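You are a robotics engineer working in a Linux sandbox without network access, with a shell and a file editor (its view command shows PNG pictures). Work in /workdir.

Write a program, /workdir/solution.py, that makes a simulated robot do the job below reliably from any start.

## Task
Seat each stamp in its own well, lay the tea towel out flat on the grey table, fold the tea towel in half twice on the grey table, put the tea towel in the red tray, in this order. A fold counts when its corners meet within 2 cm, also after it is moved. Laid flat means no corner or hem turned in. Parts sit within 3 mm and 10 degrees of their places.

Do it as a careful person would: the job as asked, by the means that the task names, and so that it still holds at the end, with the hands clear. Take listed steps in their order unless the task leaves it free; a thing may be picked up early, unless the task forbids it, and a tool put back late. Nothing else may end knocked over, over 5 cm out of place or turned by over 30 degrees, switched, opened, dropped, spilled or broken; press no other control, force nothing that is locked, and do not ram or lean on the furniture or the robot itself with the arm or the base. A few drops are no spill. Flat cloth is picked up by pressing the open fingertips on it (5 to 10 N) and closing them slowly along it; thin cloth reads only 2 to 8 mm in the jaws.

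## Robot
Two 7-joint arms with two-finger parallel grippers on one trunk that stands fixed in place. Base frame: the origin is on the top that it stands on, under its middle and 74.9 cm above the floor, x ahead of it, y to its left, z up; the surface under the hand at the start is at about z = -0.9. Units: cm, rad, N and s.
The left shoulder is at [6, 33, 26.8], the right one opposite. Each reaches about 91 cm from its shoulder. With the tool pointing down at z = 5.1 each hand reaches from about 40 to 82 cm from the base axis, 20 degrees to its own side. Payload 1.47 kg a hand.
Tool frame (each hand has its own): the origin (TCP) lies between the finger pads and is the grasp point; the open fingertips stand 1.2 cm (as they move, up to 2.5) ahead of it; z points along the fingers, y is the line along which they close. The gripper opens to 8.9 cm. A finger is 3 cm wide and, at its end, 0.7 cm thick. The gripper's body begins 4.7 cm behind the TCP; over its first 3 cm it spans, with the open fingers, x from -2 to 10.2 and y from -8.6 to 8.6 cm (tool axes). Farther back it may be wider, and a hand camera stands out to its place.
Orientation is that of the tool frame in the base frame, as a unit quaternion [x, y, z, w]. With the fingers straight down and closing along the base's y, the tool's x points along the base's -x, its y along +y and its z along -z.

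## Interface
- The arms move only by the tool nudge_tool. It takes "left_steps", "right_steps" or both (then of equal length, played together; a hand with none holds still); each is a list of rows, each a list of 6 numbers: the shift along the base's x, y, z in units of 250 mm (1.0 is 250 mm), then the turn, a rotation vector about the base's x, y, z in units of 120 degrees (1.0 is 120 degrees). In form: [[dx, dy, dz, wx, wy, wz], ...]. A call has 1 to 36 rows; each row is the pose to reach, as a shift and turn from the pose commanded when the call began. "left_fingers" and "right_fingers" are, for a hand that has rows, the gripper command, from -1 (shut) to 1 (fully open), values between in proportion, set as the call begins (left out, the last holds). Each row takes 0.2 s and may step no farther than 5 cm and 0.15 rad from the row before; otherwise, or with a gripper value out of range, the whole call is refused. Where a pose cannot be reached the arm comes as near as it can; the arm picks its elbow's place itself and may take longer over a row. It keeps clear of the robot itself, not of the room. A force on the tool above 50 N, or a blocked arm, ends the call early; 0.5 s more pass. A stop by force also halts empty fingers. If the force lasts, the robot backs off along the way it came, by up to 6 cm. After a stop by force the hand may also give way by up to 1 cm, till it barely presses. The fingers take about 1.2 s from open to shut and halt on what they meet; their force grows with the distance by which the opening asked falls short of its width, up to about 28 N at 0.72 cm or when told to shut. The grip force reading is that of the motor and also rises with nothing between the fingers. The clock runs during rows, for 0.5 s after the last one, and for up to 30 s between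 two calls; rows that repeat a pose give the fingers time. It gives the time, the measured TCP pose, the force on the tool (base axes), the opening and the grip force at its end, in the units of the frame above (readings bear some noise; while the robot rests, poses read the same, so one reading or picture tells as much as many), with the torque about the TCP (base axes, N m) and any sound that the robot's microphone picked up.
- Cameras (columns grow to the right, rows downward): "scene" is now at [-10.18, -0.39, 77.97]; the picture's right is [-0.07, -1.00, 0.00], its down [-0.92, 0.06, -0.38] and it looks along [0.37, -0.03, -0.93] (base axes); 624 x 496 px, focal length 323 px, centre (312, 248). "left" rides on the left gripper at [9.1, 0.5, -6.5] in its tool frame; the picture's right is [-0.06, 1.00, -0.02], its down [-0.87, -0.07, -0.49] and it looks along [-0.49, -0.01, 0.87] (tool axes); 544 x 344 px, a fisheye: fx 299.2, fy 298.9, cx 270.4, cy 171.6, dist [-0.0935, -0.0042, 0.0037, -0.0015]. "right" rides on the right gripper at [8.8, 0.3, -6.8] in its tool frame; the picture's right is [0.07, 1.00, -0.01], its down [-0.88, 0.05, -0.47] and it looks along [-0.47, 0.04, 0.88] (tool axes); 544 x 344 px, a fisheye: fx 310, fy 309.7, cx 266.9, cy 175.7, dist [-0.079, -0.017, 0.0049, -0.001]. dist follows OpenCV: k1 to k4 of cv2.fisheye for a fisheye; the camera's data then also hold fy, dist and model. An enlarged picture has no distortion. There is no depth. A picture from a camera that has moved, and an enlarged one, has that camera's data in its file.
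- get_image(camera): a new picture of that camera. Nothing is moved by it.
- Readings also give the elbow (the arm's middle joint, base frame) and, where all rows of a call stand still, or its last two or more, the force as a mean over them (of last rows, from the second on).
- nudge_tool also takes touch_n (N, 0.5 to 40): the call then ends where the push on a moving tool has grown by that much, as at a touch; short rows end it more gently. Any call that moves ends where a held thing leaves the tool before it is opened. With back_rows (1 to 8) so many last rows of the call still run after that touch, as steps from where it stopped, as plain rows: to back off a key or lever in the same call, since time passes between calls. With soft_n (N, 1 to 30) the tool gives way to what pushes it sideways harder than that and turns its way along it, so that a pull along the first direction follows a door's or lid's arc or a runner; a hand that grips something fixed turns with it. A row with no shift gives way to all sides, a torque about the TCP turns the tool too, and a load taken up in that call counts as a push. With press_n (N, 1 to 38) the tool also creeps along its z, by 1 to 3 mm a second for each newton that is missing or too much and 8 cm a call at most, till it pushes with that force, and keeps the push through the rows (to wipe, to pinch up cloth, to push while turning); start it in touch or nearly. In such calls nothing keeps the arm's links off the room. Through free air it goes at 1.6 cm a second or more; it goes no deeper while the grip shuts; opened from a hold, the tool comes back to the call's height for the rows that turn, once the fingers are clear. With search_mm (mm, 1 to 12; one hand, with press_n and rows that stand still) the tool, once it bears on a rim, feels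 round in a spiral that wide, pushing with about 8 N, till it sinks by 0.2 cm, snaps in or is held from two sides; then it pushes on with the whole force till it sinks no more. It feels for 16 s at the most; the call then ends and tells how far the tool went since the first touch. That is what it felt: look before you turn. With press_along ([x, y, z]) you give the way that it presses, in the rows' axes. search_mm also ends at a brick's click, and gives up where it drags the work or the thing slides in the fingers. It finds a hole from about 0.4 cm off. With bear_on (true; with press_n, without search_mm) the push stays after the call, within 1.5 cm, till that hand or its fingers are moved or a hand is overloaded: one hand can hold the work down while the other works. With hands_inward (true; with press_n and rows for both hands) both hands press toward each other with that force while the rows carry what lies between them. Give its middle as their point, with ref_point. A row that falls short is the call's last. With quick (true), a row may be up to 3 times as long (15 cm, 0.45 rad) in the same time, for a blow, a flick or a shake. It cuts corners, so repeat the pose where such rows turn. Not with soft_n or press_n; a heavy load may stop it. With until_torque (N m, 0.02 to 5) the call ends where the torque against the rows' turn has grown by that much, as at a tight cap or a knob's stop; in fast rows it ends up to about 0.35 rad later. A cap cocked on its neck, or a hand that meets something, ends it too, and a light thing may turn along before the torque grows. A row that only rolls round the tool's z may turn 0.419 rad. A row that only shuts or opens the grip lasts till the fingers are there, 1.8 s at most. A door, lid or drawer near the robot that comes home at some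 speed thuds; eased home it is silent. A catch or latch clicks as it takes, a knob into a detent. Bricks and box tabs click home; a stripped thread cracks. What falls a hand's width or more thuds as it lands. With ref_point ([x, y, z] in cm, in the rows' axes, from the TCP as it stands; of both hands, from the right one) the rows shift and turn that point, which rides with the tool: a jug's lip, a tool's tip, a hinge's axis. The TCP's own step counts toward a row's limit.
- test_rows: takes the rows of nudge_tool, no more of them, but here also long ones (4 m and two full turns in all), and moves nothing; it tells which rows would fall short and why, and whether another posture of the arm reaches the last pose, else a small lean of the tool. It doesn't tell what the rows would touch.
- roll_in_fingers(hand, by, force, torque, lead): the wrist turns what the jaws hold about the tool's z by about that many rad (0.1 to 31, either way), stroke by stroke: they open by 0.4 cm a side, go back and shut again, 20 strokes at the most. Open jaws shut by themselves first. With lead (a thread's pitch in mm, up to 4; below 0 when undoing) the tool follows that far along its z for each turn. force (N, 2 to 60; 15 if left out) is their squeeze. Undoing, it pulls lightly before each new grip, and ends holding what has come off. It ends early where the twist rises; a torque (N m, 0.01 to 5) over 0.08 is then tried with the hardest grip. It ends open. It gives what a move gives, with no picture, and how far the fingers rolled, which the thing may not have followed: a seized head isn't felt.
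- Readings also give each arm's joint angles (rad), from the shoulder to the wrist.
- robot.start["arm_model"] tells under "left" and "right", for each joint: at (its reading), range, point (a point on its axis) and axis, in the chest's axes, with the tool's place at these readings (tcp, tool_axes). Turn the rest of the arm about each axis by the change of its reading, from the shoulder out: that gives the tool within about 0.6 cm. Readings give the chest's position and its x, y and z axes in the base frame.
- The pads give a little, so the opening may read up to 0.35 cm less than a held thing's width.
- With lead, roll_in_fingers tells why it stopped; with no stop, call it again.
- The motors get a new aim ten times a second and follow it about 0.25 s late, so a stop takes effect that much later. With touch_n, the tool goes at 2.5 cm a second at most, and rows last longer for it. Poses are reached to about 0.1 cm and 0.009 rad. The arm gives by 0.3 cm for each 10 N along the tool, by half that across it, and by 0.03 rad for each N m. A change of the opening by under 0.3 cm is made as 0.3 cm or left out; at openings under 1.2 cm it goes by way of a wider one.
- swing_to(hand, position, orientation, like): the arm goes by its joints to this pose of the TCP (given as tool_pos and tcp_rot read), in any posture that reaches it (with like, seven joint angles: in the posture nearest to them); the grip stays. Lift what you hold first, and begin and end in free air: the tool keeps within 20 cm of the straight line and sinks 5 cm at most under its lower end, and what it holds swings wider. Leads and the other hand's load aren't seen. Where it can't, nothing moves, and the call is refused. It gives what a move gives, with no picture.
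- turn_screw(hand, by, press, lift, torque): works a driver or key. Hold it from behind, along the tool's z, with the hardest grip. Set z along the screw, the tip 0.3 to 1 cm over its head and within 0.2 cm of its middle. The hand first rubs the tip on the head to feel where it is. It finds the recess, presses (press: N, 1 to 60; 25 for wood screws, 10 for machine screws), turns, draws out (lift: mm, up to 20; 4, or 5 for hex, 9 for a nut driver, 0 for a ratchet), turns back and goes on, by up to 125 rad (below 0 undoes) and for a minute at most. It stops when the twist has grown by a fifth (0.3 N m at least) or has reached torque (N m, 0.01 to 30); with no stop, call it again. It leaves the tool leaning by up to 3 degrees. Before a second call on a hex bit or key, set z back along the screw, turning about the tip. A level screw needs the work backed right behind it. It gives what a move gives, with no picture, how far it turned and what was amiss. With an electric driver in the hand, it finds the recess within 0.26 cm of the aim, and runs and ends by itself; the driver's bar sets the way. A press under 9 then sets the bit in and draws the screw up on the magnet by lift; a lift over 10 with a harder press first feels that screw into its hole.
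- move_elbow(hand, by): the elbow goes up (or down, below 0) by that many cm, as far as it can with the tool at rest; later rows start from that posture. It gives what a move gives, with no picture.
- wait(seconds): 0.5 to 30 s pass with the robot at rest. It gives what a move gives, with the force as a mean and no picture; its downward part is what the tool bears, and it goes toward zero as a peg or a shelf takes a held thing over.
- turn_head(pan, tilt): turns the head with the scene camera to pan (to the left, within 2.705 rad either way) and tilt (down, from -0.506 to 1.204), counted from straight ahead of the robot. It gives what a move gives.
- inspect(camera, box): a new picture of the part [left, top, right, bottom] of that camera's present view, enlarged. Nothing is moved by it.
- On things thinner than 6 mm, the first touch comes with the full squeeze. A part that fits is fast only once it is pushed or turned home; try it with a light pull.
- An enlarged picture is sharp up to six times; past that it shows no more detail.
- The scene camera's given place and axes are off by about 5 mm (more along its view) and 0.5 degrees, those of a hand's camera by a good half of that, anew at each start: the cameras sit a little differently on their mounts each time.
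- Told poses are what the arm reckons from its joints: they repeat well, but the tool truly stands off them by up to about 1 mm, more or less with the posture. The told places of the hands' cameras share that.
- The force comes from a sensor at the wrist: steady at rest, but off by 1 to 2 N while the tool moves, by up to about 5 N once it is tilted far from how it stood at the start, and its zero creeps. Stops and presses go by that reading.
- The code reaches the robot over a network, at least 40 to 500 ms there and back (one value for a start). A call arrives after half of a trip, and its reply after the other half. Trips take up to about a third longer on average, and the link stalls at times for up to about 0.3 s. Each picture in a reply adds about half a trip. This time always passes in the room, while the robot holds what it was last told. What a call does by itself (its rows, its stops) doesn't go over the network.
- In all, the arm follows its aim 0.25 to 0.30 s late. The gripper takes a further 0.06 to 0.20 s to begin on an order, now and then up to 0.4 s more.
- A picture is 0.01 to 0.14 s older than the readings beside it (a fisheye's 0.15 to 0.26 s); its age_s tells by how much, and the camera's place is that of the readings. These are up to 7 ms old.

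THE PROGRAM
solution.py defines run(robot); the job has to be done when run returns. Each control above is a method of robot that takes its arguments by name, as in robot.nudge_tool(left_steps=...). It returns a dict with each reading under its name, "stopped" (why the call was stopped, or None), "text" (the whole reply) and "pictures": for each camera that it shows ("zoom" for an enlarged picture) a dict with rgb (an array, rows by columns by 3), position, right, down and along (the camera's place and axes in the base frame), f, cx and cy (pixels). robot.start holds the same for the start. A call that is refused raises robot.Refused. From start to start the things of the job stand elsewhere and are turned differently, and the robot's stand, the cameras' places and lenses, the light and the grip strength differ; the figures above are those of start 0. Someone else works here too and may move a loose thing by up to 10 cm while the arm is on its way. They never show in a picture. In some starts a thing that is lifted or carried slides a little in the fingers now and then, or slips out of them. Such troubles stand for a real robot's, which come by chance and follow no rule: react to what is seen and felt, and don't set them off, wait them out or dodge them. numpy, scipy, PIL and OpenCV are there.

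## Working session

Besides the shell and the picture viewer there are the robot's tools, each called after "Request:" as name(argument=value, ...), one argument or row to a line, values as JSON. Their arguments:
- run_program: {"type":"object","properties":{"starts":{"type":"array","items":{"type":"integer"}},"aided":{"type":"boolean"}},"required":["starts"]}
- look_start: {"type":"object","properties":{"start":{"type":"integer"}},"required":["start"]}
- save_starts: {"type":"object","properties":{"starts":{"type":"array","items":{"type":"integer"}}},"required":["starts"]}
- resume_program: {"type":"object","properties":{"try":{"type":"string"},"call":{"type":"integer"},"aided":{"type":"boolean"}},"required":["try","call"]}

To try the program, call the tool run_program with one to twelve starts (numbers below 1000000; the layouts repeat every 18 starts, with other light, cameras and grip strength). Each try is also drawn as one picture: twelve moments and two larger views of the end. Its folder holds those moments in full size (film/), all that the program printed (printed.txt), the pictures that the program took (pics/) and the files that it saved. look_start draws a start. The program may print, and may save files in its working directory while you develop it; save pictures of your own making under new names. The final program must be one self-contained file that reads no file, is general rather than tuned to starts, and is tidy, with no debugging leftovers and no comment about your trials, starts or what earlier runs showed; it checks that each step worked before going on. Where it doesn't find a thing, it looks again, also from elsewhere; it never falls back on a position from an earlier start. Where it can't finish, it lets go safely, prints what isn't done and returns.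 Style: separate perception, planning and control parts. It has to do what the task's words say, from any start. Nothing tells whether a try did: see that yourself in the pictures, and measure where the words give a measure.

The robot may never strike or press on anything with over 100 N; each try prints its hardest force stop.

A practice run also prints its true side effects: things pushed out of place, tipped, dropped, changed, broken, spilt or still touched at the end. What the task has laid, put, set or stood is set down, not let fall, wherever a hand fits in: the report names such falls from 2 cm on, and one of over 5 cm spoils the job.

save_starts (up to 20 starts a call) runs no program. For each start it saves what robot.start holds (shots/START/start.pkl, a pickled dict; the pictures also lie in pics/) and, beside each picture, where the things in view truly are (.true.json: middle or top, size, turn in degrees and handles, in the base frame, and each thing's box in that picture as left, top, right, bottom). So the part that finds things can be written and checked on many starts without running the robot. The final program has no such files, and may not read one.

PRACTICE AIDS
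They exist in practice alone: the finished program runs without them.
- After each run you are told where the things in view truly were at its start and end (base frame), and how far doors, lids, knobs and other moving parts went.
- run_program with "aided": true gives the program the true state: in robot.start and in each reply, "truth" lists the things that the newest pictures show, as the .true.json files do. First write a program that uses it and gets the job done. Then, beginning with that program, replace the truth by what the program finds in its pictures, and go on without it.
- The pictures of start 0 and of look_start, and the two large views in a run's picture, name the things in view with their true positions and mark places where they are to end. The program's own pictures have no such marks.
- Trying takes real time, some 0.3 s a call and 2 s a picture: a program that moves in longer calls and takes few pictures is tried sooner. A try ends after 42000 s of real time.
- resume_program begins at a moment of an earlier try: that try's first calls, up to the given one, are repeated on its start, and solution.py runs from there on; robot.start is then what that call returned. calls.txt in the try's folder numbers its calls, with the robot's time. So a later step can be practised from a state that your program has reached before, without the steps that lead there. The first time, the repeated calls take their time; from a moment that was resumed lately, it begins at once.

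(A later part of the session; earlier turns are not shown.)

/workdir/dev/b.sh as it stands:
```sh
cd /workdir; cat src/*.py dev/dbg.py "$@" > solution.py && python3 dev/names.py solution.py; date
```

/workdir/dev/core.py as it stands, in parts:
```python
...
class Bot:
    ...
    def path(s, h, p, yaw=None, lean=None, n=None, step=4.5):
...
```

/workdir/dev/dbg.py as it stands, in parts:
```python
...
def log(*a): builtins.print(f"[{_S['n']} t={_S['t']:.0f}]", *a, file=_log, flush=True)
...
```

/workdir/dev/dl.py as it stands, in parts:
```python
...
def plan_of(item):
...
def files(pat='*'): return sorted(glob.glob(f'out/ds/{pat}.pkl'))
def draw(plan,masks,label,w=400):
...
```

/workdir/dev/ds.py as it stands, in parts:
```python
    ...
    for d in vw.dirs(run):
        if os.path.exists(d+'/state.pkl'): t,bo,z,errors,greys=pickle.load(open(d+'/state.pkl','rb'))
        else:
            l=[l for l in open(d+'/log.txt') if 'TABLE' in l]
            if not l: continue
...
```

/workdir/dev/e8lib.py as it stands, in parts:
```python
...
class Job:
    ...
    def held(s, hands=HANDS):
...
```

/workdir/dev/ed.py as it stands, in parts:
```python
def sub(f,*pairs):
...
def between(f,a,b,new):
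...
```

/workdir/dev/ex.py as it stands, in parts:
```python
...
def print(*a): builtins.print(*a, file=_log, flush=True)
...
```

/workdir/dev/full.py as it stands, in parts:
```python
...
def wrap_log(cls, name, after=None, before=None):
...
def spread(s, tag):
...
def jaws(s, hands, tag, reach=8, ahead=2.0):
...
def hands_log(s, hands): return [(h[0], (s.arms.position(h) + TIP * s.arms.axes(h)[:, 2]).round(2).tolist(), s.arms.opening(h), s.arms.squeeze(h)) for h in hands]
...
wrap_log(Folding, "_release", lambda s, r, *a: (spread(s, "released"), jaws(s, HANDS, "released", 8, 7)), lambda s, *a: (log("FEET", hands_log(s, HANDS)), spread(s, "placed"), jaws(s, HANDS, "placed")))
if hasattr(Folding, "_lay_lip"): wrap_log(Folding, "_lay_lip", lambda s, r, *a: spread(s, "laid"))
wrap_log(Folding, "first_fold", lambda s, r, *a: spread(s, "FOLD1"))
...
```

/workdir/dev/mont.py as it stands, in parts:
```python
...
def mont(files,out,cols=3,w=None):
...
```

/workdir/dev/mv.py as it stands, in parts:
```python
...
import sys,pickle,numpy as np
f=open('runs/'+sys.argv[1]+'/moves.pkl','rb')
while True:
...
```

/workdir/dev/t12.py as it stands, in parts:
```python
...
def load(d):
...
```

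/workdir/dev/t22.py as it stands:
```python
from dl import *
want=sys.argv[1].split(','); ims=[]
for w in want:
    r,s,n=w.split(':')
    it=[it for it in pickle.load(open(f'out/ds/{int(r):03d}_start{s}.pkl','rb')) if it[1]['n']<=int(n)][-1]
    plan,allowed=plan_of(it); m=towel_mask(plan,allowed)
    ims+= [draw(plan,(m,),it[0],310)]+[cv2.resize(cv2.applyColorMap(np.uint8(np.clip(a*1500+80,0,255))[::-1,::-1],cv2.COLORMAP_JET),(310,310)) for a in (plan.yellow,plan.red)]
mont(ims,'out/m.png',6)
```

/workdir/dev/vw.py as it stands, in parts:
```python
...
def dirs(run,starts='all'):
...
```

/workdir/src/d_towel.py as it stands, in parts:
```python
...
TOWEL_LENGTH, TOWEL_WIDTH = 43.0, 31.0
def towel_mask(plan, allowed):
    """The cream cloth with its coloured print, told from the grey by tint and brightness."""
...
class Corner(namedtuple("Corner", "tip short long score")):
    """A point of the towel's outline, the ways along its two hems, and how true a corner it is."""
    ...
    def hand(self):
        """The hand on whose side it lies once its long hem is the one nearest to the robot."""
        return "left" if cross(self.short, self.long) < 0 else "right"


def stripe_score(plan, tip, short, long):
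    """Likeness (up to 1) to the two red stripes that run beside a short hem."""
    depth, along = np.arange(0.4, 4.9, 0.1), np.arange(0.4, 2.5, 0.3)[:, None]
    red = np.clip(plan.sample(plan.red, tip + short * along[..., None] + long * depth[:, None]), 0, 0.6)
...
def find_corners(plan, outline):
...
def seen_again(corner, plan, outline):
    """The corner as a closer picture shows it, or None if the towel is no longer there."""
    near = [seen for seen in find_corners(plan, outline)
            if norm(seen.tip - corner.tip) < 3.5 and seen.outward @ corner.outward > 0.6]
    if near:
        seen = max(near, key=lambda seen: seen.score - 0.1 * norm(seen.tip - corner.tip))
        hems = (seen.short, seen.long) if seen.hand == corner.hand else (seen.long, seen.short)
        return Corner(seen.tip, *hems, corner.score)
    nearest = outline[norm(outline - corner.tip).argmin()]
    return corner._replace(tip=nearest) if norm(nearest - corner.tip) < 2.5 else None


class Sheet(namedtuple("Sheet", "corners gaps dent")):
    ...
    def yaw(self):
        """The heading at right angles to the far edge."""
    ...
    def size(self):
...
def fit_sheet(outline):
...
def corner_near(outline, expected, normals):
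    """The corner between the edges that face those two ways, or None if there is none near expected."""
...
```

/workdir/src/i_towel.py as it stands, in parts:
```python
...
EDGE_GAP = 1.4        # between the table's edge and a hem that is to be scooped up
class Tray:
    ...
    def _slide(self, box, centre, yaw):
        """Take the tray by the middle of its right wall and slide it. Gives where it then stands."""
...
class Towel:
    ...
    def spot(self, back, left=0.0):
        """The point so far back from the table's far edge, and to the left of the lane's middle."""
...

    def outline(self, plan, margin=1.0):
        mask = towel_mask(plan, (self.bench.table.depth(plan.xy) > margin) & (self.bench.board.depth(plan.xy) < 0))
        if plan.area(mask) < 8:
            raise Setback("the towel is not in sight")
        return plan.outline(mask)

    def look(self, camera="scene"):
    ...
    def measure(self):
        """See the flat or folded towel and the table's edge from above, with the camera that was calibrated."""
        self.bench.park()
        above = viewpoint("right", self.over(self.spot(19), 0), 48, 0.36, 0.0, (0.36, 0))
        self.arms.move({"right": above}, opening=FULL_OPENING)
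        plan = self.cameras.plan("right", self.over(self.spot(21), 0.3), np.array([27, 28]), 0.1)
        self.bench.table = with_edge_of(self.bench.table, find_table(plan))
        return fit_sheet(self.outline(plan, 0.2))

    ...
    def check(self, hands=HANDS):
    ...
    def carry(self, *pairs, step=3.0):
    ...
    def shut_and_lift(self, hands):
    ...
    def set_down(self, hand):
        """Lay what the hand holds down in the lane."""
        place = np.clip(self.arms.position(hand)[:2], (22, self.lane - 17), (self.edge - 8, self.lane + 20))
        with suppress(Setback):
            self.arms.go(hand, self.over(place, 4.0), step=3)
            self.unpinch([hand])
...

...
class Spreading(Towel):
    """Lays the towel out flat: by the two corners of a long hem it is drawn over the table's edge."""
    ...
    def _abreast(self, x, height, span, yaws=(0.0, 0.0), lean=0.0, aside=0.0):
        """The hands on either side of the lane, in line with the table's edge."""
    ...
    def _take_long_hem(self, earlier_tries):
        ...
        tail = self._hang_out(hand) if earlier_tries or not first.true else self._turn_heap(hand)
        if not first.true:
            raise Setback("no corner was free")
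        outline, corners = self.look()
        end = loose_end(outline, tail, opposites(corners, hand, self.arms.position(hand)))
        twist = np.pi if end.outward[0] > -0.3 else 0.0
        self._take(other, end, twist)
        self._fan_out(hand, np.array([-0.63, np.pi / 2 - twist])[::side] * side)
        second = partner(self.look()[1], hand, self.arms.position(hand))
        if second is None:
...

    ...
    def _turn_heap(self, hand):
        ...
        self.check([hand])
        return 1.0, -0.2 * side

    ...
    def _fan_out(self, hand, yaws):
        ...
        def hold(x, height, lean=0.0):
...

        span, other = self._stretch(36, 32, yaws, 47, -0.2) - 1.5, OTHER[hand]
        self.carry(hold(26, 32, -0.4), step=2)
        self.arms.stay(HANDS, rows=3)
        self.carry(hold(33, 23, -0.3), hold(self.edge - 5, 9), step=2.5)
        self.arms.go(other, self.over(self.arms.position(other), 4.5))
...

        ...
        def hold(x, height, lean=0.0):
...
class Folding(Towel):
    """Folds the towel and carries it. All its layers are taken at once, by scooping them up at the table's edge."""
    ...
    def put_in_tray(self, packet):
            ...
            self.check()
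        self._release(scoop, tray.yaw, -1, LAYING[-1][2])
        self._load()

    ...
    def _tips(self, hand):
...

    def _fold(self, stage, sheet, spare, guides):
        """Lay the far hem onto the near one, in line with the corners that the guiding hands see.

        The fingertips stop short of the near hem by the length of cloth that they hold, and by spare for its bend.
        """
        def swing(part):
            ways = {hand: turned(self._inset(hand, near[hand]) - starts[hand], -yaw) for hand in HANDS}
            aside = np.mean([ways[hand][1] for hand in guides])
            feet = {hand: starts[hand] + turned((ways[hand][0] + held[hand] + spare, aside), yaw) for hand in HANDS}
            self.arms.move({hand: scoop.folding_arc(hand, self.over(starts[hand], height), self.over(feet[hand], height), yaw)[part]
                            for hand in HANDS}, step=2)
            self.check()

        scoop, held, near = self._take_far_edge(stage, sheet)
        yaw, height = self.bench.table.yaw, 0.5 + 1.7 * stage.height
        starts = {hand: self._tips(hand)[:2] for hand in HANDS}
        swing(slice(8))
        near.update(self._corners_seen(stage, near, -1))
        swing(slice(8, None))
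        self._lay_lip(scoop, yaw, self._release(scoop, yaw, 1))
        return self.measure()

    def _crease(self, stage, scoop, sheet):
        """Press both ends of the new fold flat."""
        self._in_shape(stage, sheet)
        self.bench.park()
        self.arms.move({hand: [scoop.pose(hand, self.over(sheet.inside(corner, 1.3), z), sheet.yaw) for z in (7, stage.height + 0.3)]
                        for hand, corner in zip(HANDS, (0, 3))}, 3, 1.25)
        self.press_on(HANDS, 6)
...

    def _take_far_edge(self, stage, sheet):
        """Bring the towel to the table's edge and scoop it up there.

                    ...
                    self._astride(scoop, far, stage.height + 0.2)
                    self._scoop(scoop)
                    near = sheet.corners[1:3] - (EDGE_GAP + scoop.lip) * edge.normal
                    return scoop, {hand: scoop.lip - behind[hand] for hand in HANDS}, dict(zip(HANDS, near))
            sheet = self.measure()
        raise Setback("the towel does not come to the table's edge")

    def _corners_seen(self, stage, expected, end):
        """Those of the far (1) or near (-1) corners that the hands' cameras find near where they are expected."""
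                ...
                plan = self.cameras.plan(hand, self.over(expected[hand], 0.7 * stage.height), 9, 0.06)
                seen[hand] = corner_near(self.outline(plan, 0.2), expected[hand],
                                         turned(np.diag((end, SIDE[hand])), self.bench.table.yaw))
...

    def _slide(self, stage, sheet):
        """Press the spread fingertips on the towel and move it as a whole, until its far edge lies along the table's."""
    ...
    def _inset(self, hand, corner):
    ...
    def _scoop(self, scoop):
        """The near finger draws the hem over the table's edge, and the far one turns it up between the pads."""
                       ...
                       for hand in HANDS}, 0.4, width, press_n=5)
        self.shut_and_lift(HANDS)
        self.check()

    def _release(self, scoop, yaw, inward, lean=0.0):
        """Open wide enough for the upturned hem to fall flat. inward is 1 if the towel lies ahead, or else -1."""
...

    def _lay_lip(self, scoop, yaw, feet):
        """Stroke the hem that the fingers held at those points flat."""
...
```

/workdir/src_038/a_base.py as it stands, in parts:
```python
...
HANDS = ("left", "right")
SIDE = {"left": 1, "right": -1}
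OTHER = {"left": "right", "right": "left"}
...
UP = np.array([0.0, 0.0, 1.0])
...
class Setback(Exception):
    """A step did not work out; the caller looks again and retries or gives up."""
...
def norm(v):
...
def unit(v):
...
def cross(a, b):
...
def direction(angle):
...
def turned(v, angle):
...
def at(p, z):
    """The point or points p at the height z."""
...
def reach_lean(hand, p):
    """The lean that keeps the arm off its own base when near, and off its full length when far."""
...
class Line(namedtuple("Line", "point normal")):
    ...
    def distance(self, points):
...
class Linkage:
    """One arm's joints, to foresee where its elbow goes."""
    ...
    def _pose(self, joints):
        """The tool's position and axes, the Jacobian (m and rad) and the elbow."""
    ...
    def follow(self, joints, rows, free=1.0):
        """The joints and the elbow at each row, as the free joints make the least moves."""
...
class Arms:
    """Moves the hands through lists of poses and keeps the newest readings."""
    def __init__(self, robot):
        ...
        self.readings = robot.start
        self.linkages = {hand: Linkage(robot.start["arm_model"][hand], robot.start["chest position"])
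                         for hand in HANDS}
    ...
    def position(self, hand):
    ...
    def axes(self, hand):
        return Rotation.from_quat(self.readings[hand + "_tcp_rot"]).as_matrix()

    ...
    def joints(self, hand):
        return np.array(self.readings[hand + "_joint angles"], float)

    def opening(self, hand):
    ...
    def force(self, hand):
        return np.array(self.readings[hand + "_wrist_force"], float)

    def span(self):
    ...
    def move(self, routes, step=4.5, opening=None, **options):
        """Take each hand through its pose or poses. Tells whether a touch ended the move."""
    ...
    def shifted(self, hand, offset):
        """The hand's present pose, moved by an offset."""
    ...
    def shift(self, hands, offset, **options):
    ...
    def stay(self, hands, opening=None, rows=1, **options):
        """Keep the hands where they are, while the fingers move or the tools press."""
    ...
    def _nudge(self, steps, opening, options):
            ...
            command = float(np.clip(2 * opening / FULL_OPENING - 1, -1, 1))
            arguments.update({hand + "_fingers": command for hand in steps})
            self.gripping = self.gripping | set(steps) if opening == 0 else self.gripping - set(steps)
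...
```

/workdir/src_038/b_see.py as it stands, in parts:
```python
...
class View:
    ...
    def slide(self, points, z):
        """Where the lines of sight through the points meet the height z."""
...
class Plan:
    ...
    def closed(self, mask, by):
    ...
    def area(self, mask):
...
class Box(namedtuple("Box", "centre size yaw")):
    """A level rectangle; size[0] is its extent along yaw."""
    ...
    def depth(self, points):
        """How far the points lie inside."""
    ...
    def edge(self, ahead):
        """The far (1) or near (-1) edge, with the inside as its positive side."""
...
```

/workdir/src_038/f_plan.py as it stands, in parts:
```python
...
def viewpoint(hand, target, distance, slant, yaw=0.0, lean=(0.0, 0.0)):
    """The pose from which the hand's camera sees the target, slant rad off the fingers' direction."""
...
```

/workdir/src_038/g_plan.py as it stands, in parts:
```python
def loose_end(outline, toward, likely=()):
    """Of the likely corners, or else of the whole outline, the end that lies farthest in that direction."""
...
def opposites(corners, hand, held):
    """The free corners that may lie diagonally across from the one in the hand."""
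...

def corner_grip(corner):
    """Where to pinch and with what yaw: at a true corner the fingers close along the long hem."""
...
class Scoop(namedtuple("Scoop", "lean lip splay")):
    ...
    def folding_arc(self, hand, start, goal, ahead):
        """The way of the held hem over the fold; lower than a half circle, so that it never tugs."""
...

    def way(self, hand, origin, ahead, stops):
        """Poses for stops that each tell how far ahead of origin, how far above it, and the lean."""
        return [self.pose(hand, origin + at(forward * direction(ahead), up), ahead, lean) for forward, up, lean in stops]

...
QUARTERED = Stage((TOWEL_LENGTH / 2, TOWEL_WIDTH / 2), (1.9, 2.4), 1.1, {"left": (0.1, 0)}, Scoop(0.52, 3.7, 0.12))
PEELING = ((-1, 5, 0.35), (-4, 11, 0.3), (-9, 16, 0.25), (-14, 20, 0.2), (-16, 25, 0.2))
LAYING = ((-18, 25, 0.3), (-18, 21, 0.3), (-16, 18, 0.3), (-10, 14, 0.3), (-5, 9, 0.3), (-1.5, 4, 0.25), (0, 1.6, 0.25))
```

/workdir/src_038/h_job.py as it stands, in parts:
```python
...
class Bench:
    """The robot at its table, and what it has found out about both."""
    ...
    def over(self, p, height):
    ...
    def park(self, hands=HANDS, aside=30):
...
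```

View /workdir/out/m.png

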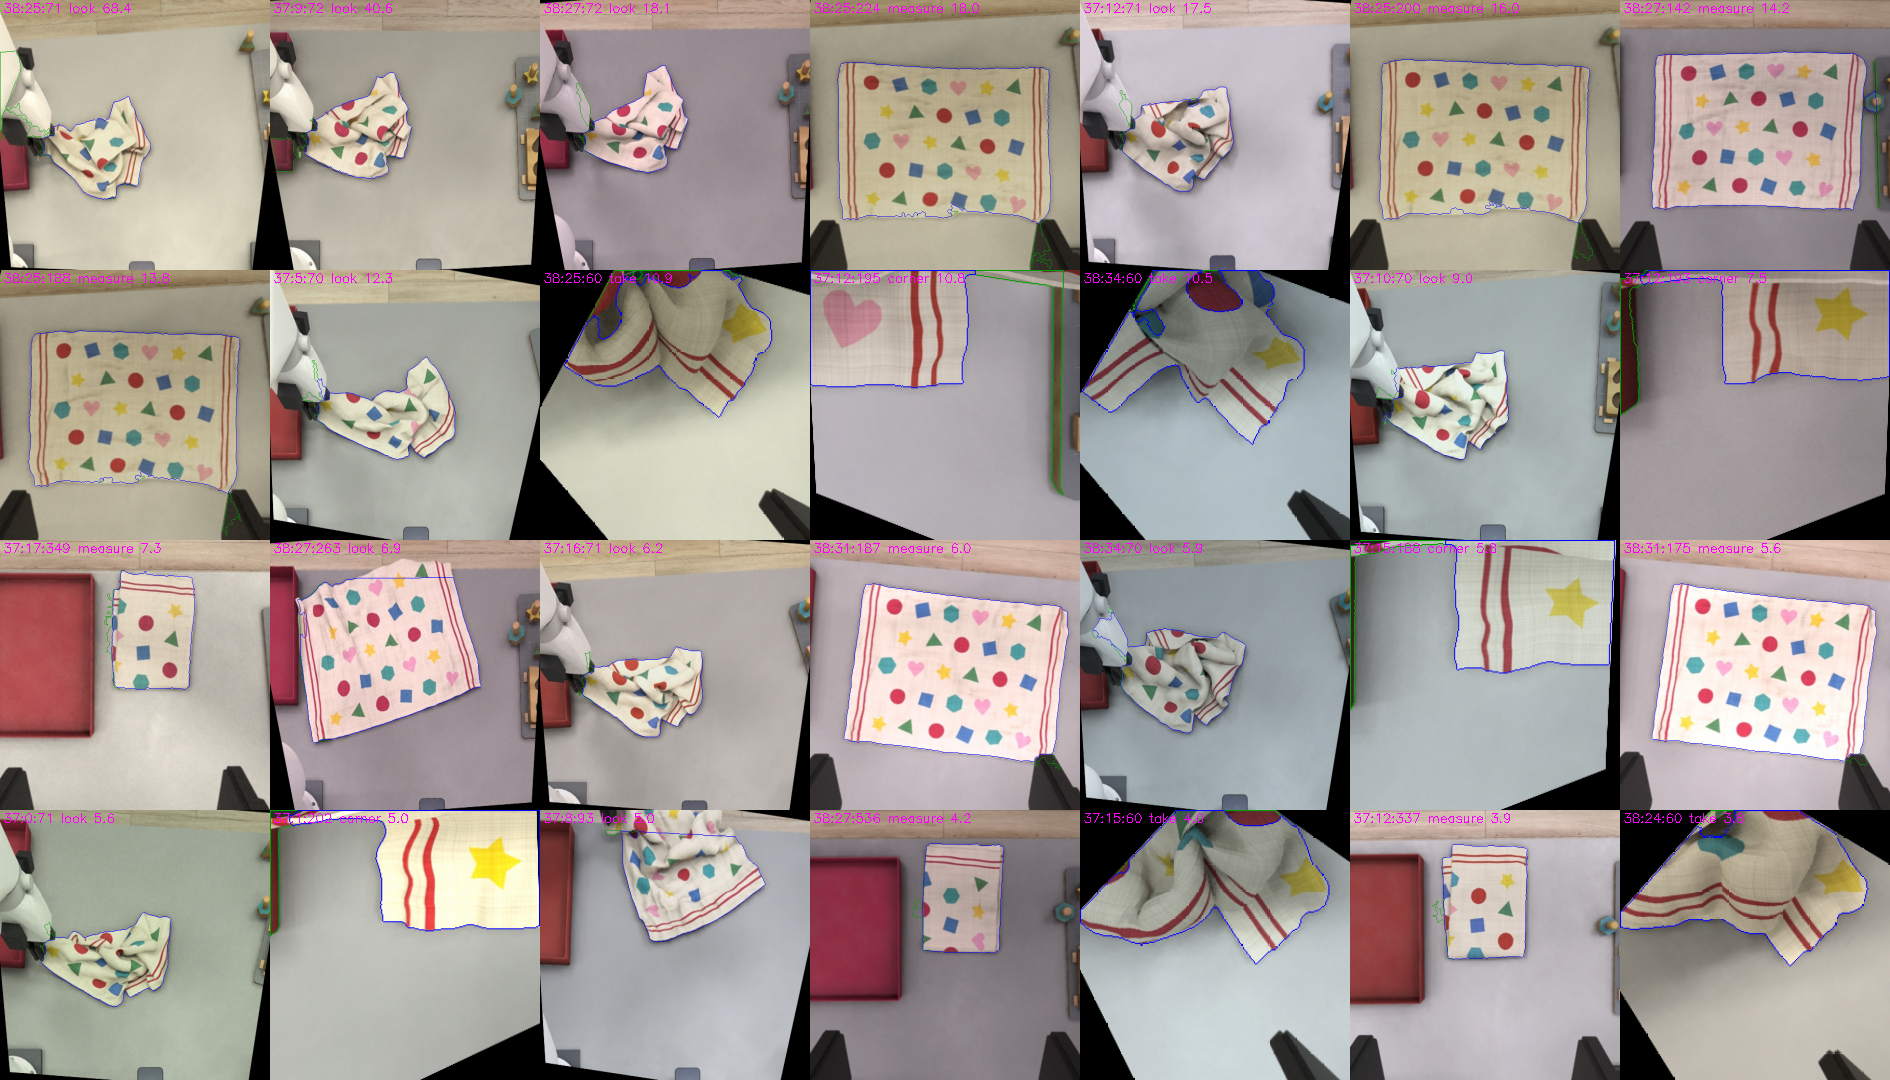

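```bash
cd /workdir && python3 dev/t22.py 38:25:188,38:25:372,38:25:433,38:31:187 && cat > dev/t24.py <<'E'
from dl import *
it=[it for it in pickle.load(open('out/ds/038_start25.pkl','rb')) if it[1]['n']==188][0]
plan,allowed=plan_of(it)
j=int(plan.yellow.shape[1]*0.46)
for i in range(85,150,4): print(i,plan.yellow[i,j-5:j+5].mean().round(3),plan.red[i,j-5:j+5].mean().round(3),plan.rgb[i,j-5:j+5].mean(0).round(0))
E
python3 dev/t24.py
```

```text
85 -0.004 0.008 [188. 180. 159.]
89 -0.002 0.006 [188. 180. 159.]
93 0.008 0.004 [188. 181. 157.]
97 0.008 0.004 [189. 181. 158.]
101 0.003 0.003 [189. 181. 159.]
105 0.004 -0.0 [187. 180. 158.]
109 0.009 -0.002 [182. 176. 153.]
113 0.007 -0.001 [175. 169. 147.]
117 0.007 0.003 [163. 156. 136.]
121 0.038 0.012 [166. 158. 134.]
125 0.021 -0.011 [206. 201. 171.]
129 -0.023 -0.028 [197. 196. 173.]
133 -0.269 -0.141 [126. 138. 147.]
137 -0.488 -0.246 [ 84. 105. 134.]
141 -0.514 -0.266 [ 79. 100. 130.]
145 -0.514 -0.266 [ 79. 101. 131.]
149 -0.522 -0.256 [ 78.  98. 130.]
```

View /workdir/out/m.png

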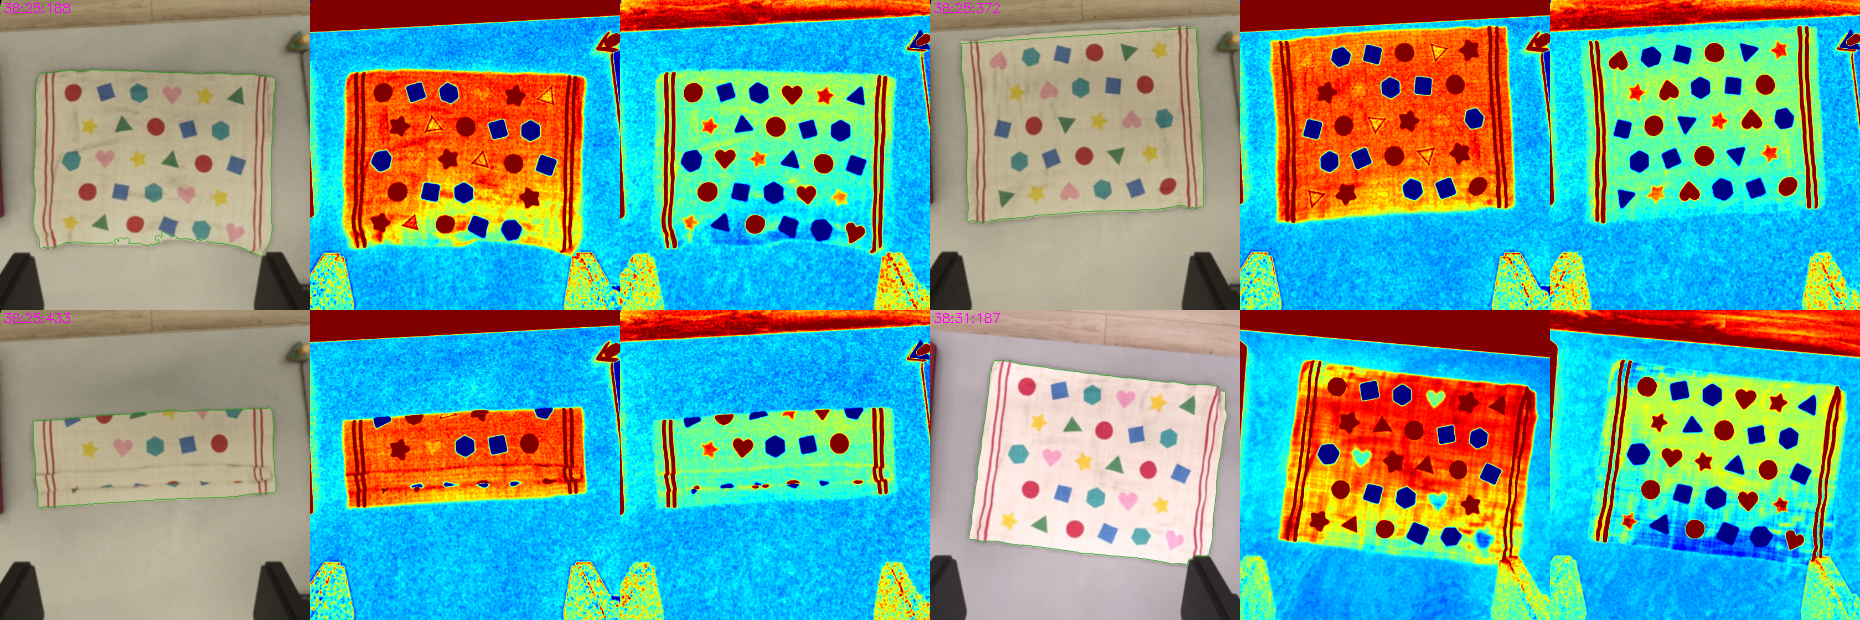

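```bash
cd /workdir && python3 - <<'E'
import sys; sys.path.insert(0,'dev')
from ed import *
sub('src/i_towel.py',
'''    def outline(self, plan, margin=1.0):
        mask = towel_mask(plan, (self.bench.table.depth(plan.xy) > margin) & (self.bench.board.depth(plan.xy) < 0))
        if plan.area(mask) < 8:
            raise Setback("the towel is not in sight")
        return plan.outline(mask)
''','''    def outline(self, plan, flat=False):
        on_table = self.bench.table.depth(plan.xy) > (0.2 if flat else 1.0)
        mask = towel_mask(plan, on_table & (self.bench.board.depth(plan.xy) < 0))
        if plan.area(mask) < 8:
            raise Setback("the towel is not in sight")
        return plan.outline(plan.closed(mask, 1.0) if flat else mask)
''',
'''self.over(self.spot(19), 0), 48, 0.36, 0.0, (0.36, 0))''','''self.over(self.spot(21), 0), 52, 0.36, 0.0, (0.36, 0))''',
'''fit_sheet(self.outline(plan, 0.2))''','''fit_sheet(self.outline(plan, flat=True))''',
'''corner_near(self.outline(plan, 0.2), expected[hand],''','''corner_near(self.outline(plan, flat=True), expected[hand],''',
'''(self.edge - 8, self.lane + 20))''','''(self.edge - 13, self.lane + 18))''',
'''        if not first.true:
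            raise Setback("no corner was free")
        outline, corners = self.look()
        end = loose_end(outline, tail, opposites(corners, hand, self.arms.position(hand)))
''','''        outline, corners = self.look()
        if not first.true and any(corner.true for corner in corners):
            raise Setback("a corner has only now come free")
        end = far_end(outline, corners, tail, hand, self.arms.position(hand)[:2])
''',
'''partner(self.look()[1], hand, self.arms.position(hand))''','''partner(self.look()[1], hand, self.arms.position(hand)[:2])''',
'''        return 1.0, -0.2 * side''','''        return 1.0, -0.5 * side''',
)
between('src/g_plan.py','def loose_end(','def corner_grip(','''def loose_end(outline, tip):
    """A point of the outline where the towel can be taken, be it a corner or not."""
    inward = unit(outline[norm(outline - tip) < 6].mean(0) - tip)
    return Corner(tip, turned(inward, 0.7), turned(inward, -0.7), 0.0)


def first_corner(outline, corners, tried):
    """A free corner within easy reach and away from the place that was tried last, or else the heap's nearest end."""
    def worth(corner):
        return min(corner.score, 0.88) + 0.003 * norm(corner.tip - tried) - norm(reach_lean(corner.hand, at(corner.tip, 0)))

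    return max((corner for corner in corners if corner.true), key=worth,
               default=loose_end(outline, outline[outline[:, 0].argmin()]))


def far_end(outline, corners, toward, hand, held):
    """The corner diagonally across from the one in the hand, or else the end that lies farthest in that direction."""
    tips = [corner.tip for corner in corners if corner.true and corner.hand == hand
            and norm(corner.tip - held) > 25 and unit(corner.tip - held) @ corner.outward > 0.6]
    return loose_end(outline, max(tips or outline, key=lambda tip: (min(norm(tip - held), 22), tip @ toward)))


def partner(corners, hand, held):
    """The tip of the fanned-out towel that shares its long hem with the corner in the hand, or None."""
    fitting = [corner for corner in (corner.suited_to(OTHER[hand]) for corner in corners)
               if 20 < norm(held - corner.tip) < TOWEL_LENGTH and unit(held - corner.tip) @ corner.long > 0.6]
    best = max(fitting, key=lambda corner: (corner.true, -corner.tip[0]), default=None)
    return best and best._replace(score=1.0)


''')
sub('src/d_towel.py',
'''        return "left" if cross(self.short, self.long) < 0 else "right"
''','''        return "left" if cross(self.short, self.long) < 0 else "right"

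    def suited_to(self, hand):
        """The same tip, with its hems taken so that it lies on that hand's side."""
        return self if self.hand == hand else Corner(self.tip, self.long, self.short, 0.0)
''',
'''        hems = (seen.short, seen.long) if seen.hand == corner.hand else (seen.long, seen.short)
        return Corner(seen.tip, *hems, corner.score)
''','''        return seen.suited_to(corner.hand)._replace(score=corner.score)
''')
E
cat > dev/t25.py <<'E'
from dl import *
ims=[]
for f in files('03[78]*'):
    for it in pickle.load(open(f,'rb')):
        R=it[1]['readings']
        if it[2][0]!='look': continue
        h=[h for h in HANDS if R[h+'_grip_width']<1.5 and R[h+'_tool_pos'][0]>45 and R[h+'_tool_pos'][2]<12]
        if not h: continue
        h=h[0]; plan,allowed=plan_of(it); o=plan.outline(towel_mask(plan,allowed)); held=np.array(R[h+'_tool_pos'])
        C=np.array(it[1]['truth']['tea towel']['own_corners']); k=norm(C-held).argmin()
        p=partner(find_corners(plan,o),h,held[:2])
        print(it[0],h[0],k,p and round(norm(p.tip-C[k^1,:2]),1),end=' | ')
E
python3 dev/t25.py
```

```text
37:0:93 l 0 0.6 | 37:1:93 l 0 0.6 | 37:10:92 l 0 1.0 | 37:10:230 r 3 1.1 | 37:12:93 l 0 0.6 | 37:14:93 l 0 0.7 | 37:15:92 l 0 0.7 | 37:16:93 l 0 1.5 | 37:16:154 l 2 None | 37:17:93 l 0 1.0 | 37:3:92 l 0 1.2 | 37:5:92 l 0 1.1 | 37:5:228 r 3 1.4 | 37:8:93 l 0 1.8 | 37:9:94 l 0 0.9 | 37:9:240 r 3 0.7 | 38:18:93 l 0 0.6 | 38:20:96 l 0 0.7 | 38:21:162 r 2 17.3 | 38:22:93 l 0 0.4 | 38:24:94 l 0 0.9 | 38:25:132 r 1 0.6 | 38:25:313 r 3 0.5 | 38:26:94 l 0 2.5 | 38:26:277 r 1 2.0 | 38:27:94 l 0 0.6 | 38:27:302 l 2 0.4 | 38:29:92 l 0 0.9 | 38:31:93 l 0 1.3 | 38:34:92 l 0 1.3 | 38:35:93 l 0 0.3 | 
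```

```bash
cd /workdir && cat > dev/t26.py <<'E'
from dl import *
ims=[]
for w in sys.argv[1].split(','):
    r,s,n=w.split(':')
    it=[it for it in pickle.load(open(f'out/ds/{int(r):03d}_start{s}.pkl','rb')) if it[1]['n']<=int(n)][-1]
    plan,allowed=plan_of(it); m=towel_mask(plan,allowed); o=plan.outline(m); W=380; im=draw(plan,(m,),it[0],W)
    def px(p): q=(np.asarray(p[:2])-plan.low)/plan.cell/np.array(m.shape); return int(W*(1-q[1])),int(W*(1-q[0]))
    if 'tea towel' in it[1]['truth']:
        for i,c in enumerate(plan.view.slide(np.array(it[1]['truth']['tea towel']['own_corners']),plan.z)): cv2.putText(im,str(i),px(c),0,0.4,(0,0,0),1)
    for c in find_corners(plan,o):
        cv2.line(im,px(c.tip),px(c.tip+4*c.long),(255,0,0),1); cv2.line(im,px(c.tip),px(c.tip+4*c.short),(0,0,255),1); cv2.putText(im,'%.2f'%c.score,px(c.tip+3*c.outward),0,0.35,(255,0,255),1)
    ims.append(im)
mont(ims,'out/m.png',min(5,len(ims)))
E
python3 dev/t26.py 37:16:154,38:21:162,38:26:277
```

```text
(no output)
```

View /workdir/out/m.png

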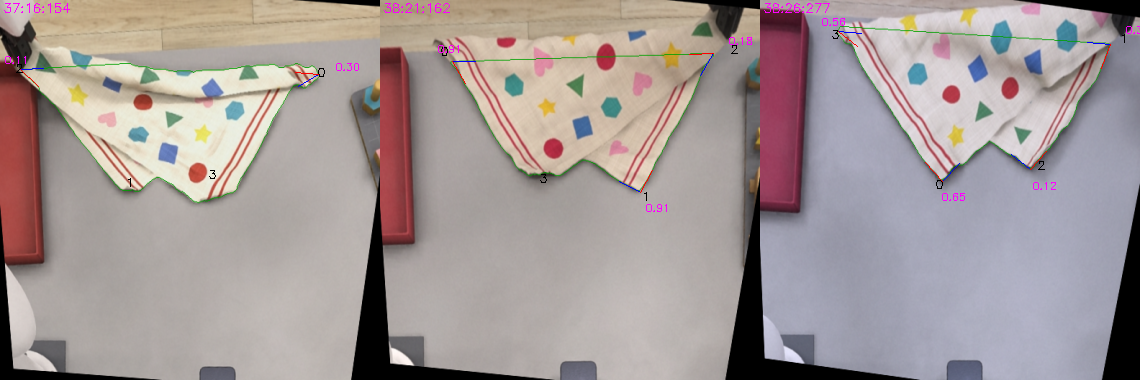

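```bash
cd /workdir && ls dev | tr '\n' ' '; cat > dev/fake.py <<'E'
"""kinematic stand-in for the robot, started from a logged moment"""
import sys; sys.path.insert(0,'dev')
from lib import *
import vw
MODEL=eval(re.search(r'r\["arm_model"\] = (\{.*\})',open('dev/dbg.py').read()).group(1))
def moves(d):
    M=[]
    with open(d+'/moves.pkl','rb') as f:
        while True:
            try: M.append(pickle.load(f))
            except EOFError: return M
class Fake:
    class Refused(Exception): pass
    def __init__(s,readings):
        s.start=dict(readings,arm_model=MODEL,stopped=None); s.start['chest position']=[0,0,26.8]; s.r=dict(s.start); s.L={h:Linkage(MODEL[h],[0,0,26.8]) for h in HANDS}; s.trace=[]
    def put(s,h,q,e,p,m): s.r=dict(s.r,**{h+'_joint angles':q,h+'_elbow':e,h+'_tool_pos':p,h+'_tcp_rot':Rotation.from_matrix(m).as_quat()})
    def nudge_tool(s,**k):
        for h in HANDS:
            if h+'_steps' in k:
                p,m=np.array(s.r[h+'_tool_pos']),Rotation.from_quat(s.r[h+'_tcp_rot']).as_matrix()
                rows=[(p+25*np.array(r[:3]),Rotation.from_rotvec(np.radians(120)*np.array(r[3:])).as_matrix()@m) for r in k[h+'_steps']]
                Q,E=s.L[h].follow(np.array(s.r[h+'_joint angles']),rows); s.put(h,Q[-1],E[-1],*rows[-1])
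                s.trace+=[(h,q,e,r[0],norm(s.L[h]._pose(q)[0]-r[0])) for q,e,r in zip(Q,E,rows)]
                if h+'_fingers' in k: s.r[h+'_grip_width']=max(0.25,(k[h+'_fingers']+1)*4.45)
                s.r[h+'_wrist_force']=[0,0,k.get('press_n',0)]
        return s.r
    def swing_to(s,hand,position,orientation,like):
        s.put(hand,np.array(like),s.L[hand]._pose(np.array(like))[3],position,Rotation.from_quat(orientation).as_matrix()); return s.r
    def report(s,wall):
        out=[]
        for h in HANDS:
            T=[t for t in s.trace if t[0]==h]
            if T:
                Q=np.array([t[1] for t in T]); out.append(f"{h[0]} wall {wall.distance(np.array([t[2] for t in T])).min():.1f} q4 {Q[:,3].min():.2f}..{Q[:,3].max():.2f} q6 {Q[:,5].min():.2f} q7 {abs(Q[:,6]).max():.2f} err {max(t[4] for t in T):.1f}")
        s.trace=[]; return ' | '.join(out)
def bench_at(run,start,n):
    d=vw.dirs(run,str(start))[0]; t,bo,z,errors,greys=pickle.load(open(d+'/state.pkl','rb'))
    b=Bench.__new__(Bench); b.arms=Arms(Fake([m for m in moves(d) if m['n']<=n][-1]['after'])); b.cameras=None; b.table,b.board,b.z=Box(*t),Box(*bo),z; b.arms.wall=b.table.edge(-1)
    b.arms.gripping={h for h in HANDS if b.arms.opening(h)<1.2}
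    return b
def log_n(run,start,pat): return [int(re.match(r'\[(\d+)',l).group(1)) for l in open(vw.dirs(run,str(start))[0]+'/log.txt') if pat in l]
E
cat > dev/t27.py <<'E'
from fake import *
for run,s,k in ((38,18,0),(38,20,0),(38,34,0),(38,35,0),(38,21,0),(38,26,2)):
  for H,X in ((32,26),(37,26)):
    n=log_n(run,s,'SPAN')[k]; b=bench_at(run,s,n); T=Spreading(b,None); a=b.arms
    yaws=[a.yaw(h)-b.table.yaw for h in HANDS]; aside=(a.position('left')+a.position('right'))[1]/2-T.spot(T.edge-36)[1]
    try: T.carry(T._abreast(X,H,a.span()-1.5,yaws,-0.4,aside),step=2); print(s,H,round(T.edge),a.robot.report(a.wall))
    except Setback as e: print(s,H,e)
E
python3 dev/t27.py
```

```text
b.sh cloth.py cn.py core.py dbg.py dl.py dm.py ds.py e1.py e10.py e11.py e12.py e13.py e14.py e15.py e16.py e17.py e2.py e20.py e21.py e22.py e3.py e4.py e5.py e6.py e7.py e8.py e8lib.py e9.py ed.py ex.py f2.py fit.py full.py i_towel_025.py.bak ik.py lib.py mk.py mont.py mv.py names.py ov.py rel.py rp.py sl.sh st.py state.py t1.py t10.py t11.py t12.py t13.py t14.py t15.py t16.py t17.py t18.py t19.py t2.py t20.py t21.py t22.py t23.py t24.py t25.py t26.py t3.py t4.py t5.py t6.py t7.py t8.py t9.py tab.py trace.py vw.py 18 32 61 l wall 18.2 q4 2.10..2.15 q6 1.62 q7 0.22 err 0.0 | r wall 18.2 q4 2.12..2.18 q6 1.65 q7 2.00 err 0.0
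18 37 61 l wall 18.2 q4 1.96..2.13 q6 1.64 q7 0.22 err 0.0 | r wall 18.2 q4 1.98..2.15 q6 1.67 q7 2.02 err 0.0
20 32 61 l wall 24.7 q4 2.12..2.16 q6 1.71 q7 0.07 err 0.0 | r wall 15.7 q4 1.99..2.11 q6 1.57 q7 2.02 err 0.0
20 37 61 l wall 24.7 q4 1.98..2.13 q6 1.73 q7 0.09 err 0.0 | r wall 16.1 q4 1.95..1.96 q6 1.59 q7 2.05 err 0.0
34 32 60 l wall 21.5 q4 2.10..2.15 q6 1.60 q7 0.12 err 0.0 | r wall 17.4 q4 2.02..2.10 q6 1.58 q7 2.01 err 0.0
34 37 60 l wall 21.6 q4 1.95..2.11 q6 1.62 q7 0.11 err 0.0 | r wall 17.8 q4 1.95..1.99 q6 1.61 q7 2.04 err 0.0
35 32 57 l wall 22.6 q4 2.09..2.15 q6 1.66 q7 0.24 err 0.0 | r wall 20.4 q4 2.09..2.13 q6 1.62 q7 1.98 err 0.0
35 37 57 l wall 22.7 q4 1.95..2.12 q6 1.69 q7 0.24 err 0.0 | r wall 20.7 q4 1.94..2.07 q6 1.64 q7 2.00 err 0.0
21 32 58 l wall 21.9 q4 2.10..2.16 q6 1.64 q7 1.19 err 0.0 | r wall 21.0 q4 2.09..2.14 q6 1.62 q7 0.25 err 0.0
21 37 58 l wall 22.0 q4 1.96..2.14 q6 1.67 q7 1.18 err 0.0 | r wall 21.1 q4 1.94..2.12 q6 1.64 q7 0.25 err 0.0
26 32 62 l wall 15.7 q4 2.08..2.13 q6 1.62 q7 1.33 err 0.0 | r wall 18.3 q4 2.11..2.16 q6 1.67 q7 0.30 err 0.0
26 37 62 l wall 15.8 q4 1.93..2.11 q6 1.64 q7 1.33 err 0.0 | r wall 18.4 q4 1.96..2.13 q6 1.70 q7 0.30 err 0.0
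```

```bash
cd /workdir && sed -i 's/((32,26),(37,26))/((36,21),)/' dev/t27.py && python3 dev/t27.py && python3 - <<'E'
import sys; sys.path.insert(0,'dev')
from ed import *
sub('src/i_towel.py',
'''        self.carry(hold(26, 32, -0.4), step=2)''','''        self.carry(hold(22, 36, -0.4), step=2)''',
'''hold(33, 23, -0.3), hold(self.edge - 5, 9)''','''hold(34, 23, -0.3), hold(self.edge - 5, 9)''',
'''        self._release(scoop, tray.yaw, -1, LAYING[-1][2])
''','''        self._brush_off(scoop, tray.yaw, feet)
''',
'''                    self._scoop(scoop)
                    near = sheet.corners[1:3] - (EDGE_GAP + scoop.lip) * edge.normal
                    return scoop, {hand: scoop.lip - behind[hand] for hand in HANDS}, dict(zip(HANDS, near))
''','''                    drawn = sheet._replace(corners=sheet.corners - (EDGE_GAP + scoop.lip) * edge.normal)
                    if self._scoop(scoop):
                        return scoop, {hand: scoop.lip - behind[hand] for hand in HANDS}, dict(zip(HANDS, drawn.corners[1:3]))
                    self.arms.stay(HANDS, 6.5)
                    self.arms.shift(HANDS, 6 * UP, step=2)
                    self.bench.park()
                    self._slide(stage, drawn)
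''',
'''        self.shut_and_lift(HANDS)
        self.check()

''','''        return self.shut_and_lift(HANDS)

''')
between('src/i_towel.py','    def _fold(','    def _crease(','''    def _fold(self, stage, sheet, spare, guides):
        """Lay the far hem onto the near one, in line with the corners that the guiding hands see.

        The hem is carried taut, or its middle would droop backward, and is eased just before it lands.
        The fingertips stop short of the near hem by the length of cloth that they hold, and by spare for its bend.
        """
        def swing(part, ease):
            ways = {hand: turned(self._inset(hand, near[hand]) - starts[hand], -yaw) for hand in HANDS}
            aside = np.mean([ways[hand][1] for hand in guides])
            feet = {hand: starts[hand] + turned((ways[hand][0] + held[hand] + spare, aside - SIDE[hand] * ease), yaw)
                    for hand in HANDS}
            self.arms.move({hand: scoop.folding_arc(hand, self.over(starts[hand], height), self.over(feet[hand], height), yaw)[part]
                            for hand in HANDS}, step=2)
            self.check()

        scoop, held, near = self._take_far_edge(stage, sheet)
        yaw, height, give = self.bench.table.yaw, 0.5 + 1.7 * stage.height, 0.006 * stage.size[1]
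        self.arms.move({hand: self.arms.shifted(hand, at(turned((0, 5 * give * SIDE[hand]), yaw), 0)) for hand in HANDS},
                       step=0.1, touch_n=1.8)
        starts = {hand: self._tips(hand)[:2] for hand in HANDS}
        swing(slice(8), give)
        near.update(self._corners_seen(stage, near, -1))
        swing(slice(8, 11), give)
        swing(slice(11, None), 2 * give)
        self._lay_lip(scoop, yaw, self._release(scoop, yaw))
        return self.measure()

''')
between('src/i_towel.py','    def _release(','    def _lay_lip(','''    def _release(self, scoop, yaw):
        """Open wide enough for the upturned hem to fall flat. Gives the points where the fingertips were."""
        feet = {hand: self._tips(hand) for hand in HANDS}
        self.arms.stay(HANDS, 2.5)
        for up, step in ((0.3, 0.5), (4.5, 1.5)):
            self.arms.move({hand: scoop.way(hand, feet[hand], yaw, [(-1.2, up, 0.0)], 6.5) for hand in HANDS}, step, 6.5)
        return feet

    def _brush_off(self, scoop, yaw, feet):
        """Let go in the tray; the near fingers brush the upturned end down as the far ones pass over the wall."""
        self.arms.stay(HANDS, 2.5)
        self.arms.move({hand: scoop.way(hand, feet[hand], yaw, BRUSHING, 6.5) for hand in HANDS}, 1.0, 6.5)

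''')
sub('src/g_plan.py',
'''    def way(self, hand, origin, ahead, stops):''','''    def way(self, hand, origin, ahead, stops, opening=0.0):''',
'''up), ahead, lean) for forward, up, lean in stops]''','''up), ahead, lean, opening) for forward, up, lean in stops]''',
'''(0, 1.6, 0.25))
''','''(0, 1.6, 0.25))
BRUSHING = ((1.6, 2.7, -0.2), (5.8, 2.8, -0.2), (5.8, 7.0, -0.2))
''')
sub('dev/full.py','''if hasattr(Folding, "_lay_lip")''','''wrap_log(Folding, "_brush_off", lambda s, r, *a: (spread(s, "released"), jaws(s, HANDS, "released", 8, 7)), lambda s, *a: (log("FEET", hands_log(s, HANDS)), spread(s, "placed")))
if hasattr(Folding, "_lay_lip")''')
E
cat > dev/t28.py <<'E'
from fake import *
for s in (18,20,22,34):
    n=log_n(38,s,'FEET')[2]; b=bench_at(38,s,n); T=Folding(b,None); a=b.arms
    T._brush_off(QUARTERED.scoop,b.table.yaw,{h:T._tips(h)-1.6*UP for h in HANDS}); print(s,a.robot.report(a.wall))
    b.park(); a.move({"right":viewpoint("right", T.over(T.spot(21), 0), 52, 0.36, 0.0, (0.36, 0))}); print(a.position('right'),a.robot.report(a.wall))
E
python3 dev/t28.py
```

```text
18 36 61 l wall 17.9 q4 2.05..2.15 q6 1.63 q7 0.21 err 0.0 | r wall 18.0 q4 2.07..2.17 q6 1.66 q7 2.10 err 0.0
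20 36 61 l wall 24.6 q4 2.08..2.15 q6 1.72 q7 0.22 err 0.0 | r wall 14.7 q4 1.99..2.07 q6 1.58 q7 2.13 err 0.0
34 36 60 l wall 21.3 q4 2.03..2.13 q6 1.60 q7 0.11 err 0.0 | r wall 16.0 q4 2.01..2.06 q6 1.59 q7 2.11 err 0.0
35 36 57 l wall 22.5 q4 2.05..2.14 q6 1.68 q7 0.23 err 0.0 | r wall 19.9 q4 2.01..2.11 q6 1.63 q7 2.07 err 0.0
21 36 58 l wall 21.8 q4 2.05..2.15 q6 1.66 q7 1.18 err 0.0 | r wall 20.7 q4 2.04..2.14 q6 1.63 q7 0.24 err 0.0
26 36 62 l wall 15.4 q4 2.03..2.13 q6 1.62 q7 1.33 err 0.0 | r wall 18.2 q4 2.06..2.15 q6 1.69 q7 0.30 err 0.0
18 l wall 32.8 q4 2.08..2.47 q6 0.30 q7 1.36 err 0.0 | r wall 38.2 q4 1.15..1.58 q6 0.59 q7 2.47 err 0.0
[34.16  1.24 41.71] l wall 20.5 q4 2.27..2.34 q6 0.50 q7 1.21 err 0.0 | r wall 20.4 q4 1.58..2.29 q6 0.70 q7 2.29 err 0.0
20 l wall 36.5 q4 2.15..2.54 q6 0.26 q7 1.43 err 0.0 | r wall 36.8 q4 0.87..1.51 q6 0.62 q7 2.29 err 0.0
[33.97  5.99 42.17] l wall 26.2 q4 2.26..2.39 q6 0.47 q7 1.37 err 0.0 | r wall 13.7 q4 1.37..2.28 q6 0.81 q7 2.15 err 0.0
22 l wall 31.2 q4 2.05..2.44 q6 0.33 q7 1.37 err 0.0 | r wall 35.2 q4 1.15..1.58 q6 0.62 q7 2.36 err 0.0
[35.32  0.1  42.43] l wall 18.5 q4 2.26..2.32 q6 0.53 q7 1.22 err 0.0 | r wall 21.6 q4 1.59..2.27 q6 0.73 q7 2.18 err 0.0
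34 l wall 35.9 q4 2.14..2.52 q6 0.27 q7 1.47 err 0.0 | r wall 34.7 q4 0.96..1.52 q6 0.67 q7 2.13 err 0.0
[32.97  3.08 42.38] l wall 24.9 q4 2.26..2.37 q6 0.48 q7 1.34 err 0.0 | r wall 14.7 q4 1.43..2.28 q6 0.81 q7 2.01 err 0.0
```

```bash
cd /workdir && sed -i 's/swing(slice(11, None), 2 \* give)/swing(slice(11, None), 2.3 * give)/' src/i_towel.py && cat > dev/e23.py <<'E'
# whole job, fewer rounds
_sr = Spreading.run
def _sr2(self, k):
    if k >= 4: raise RuntimeError("enough")
    return _sr(self, k)
Spreading.run = _sr2
E
sh dev/b.sh dev/full.py dev/e23.py
```

```text
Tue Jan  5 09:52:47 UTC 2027
```

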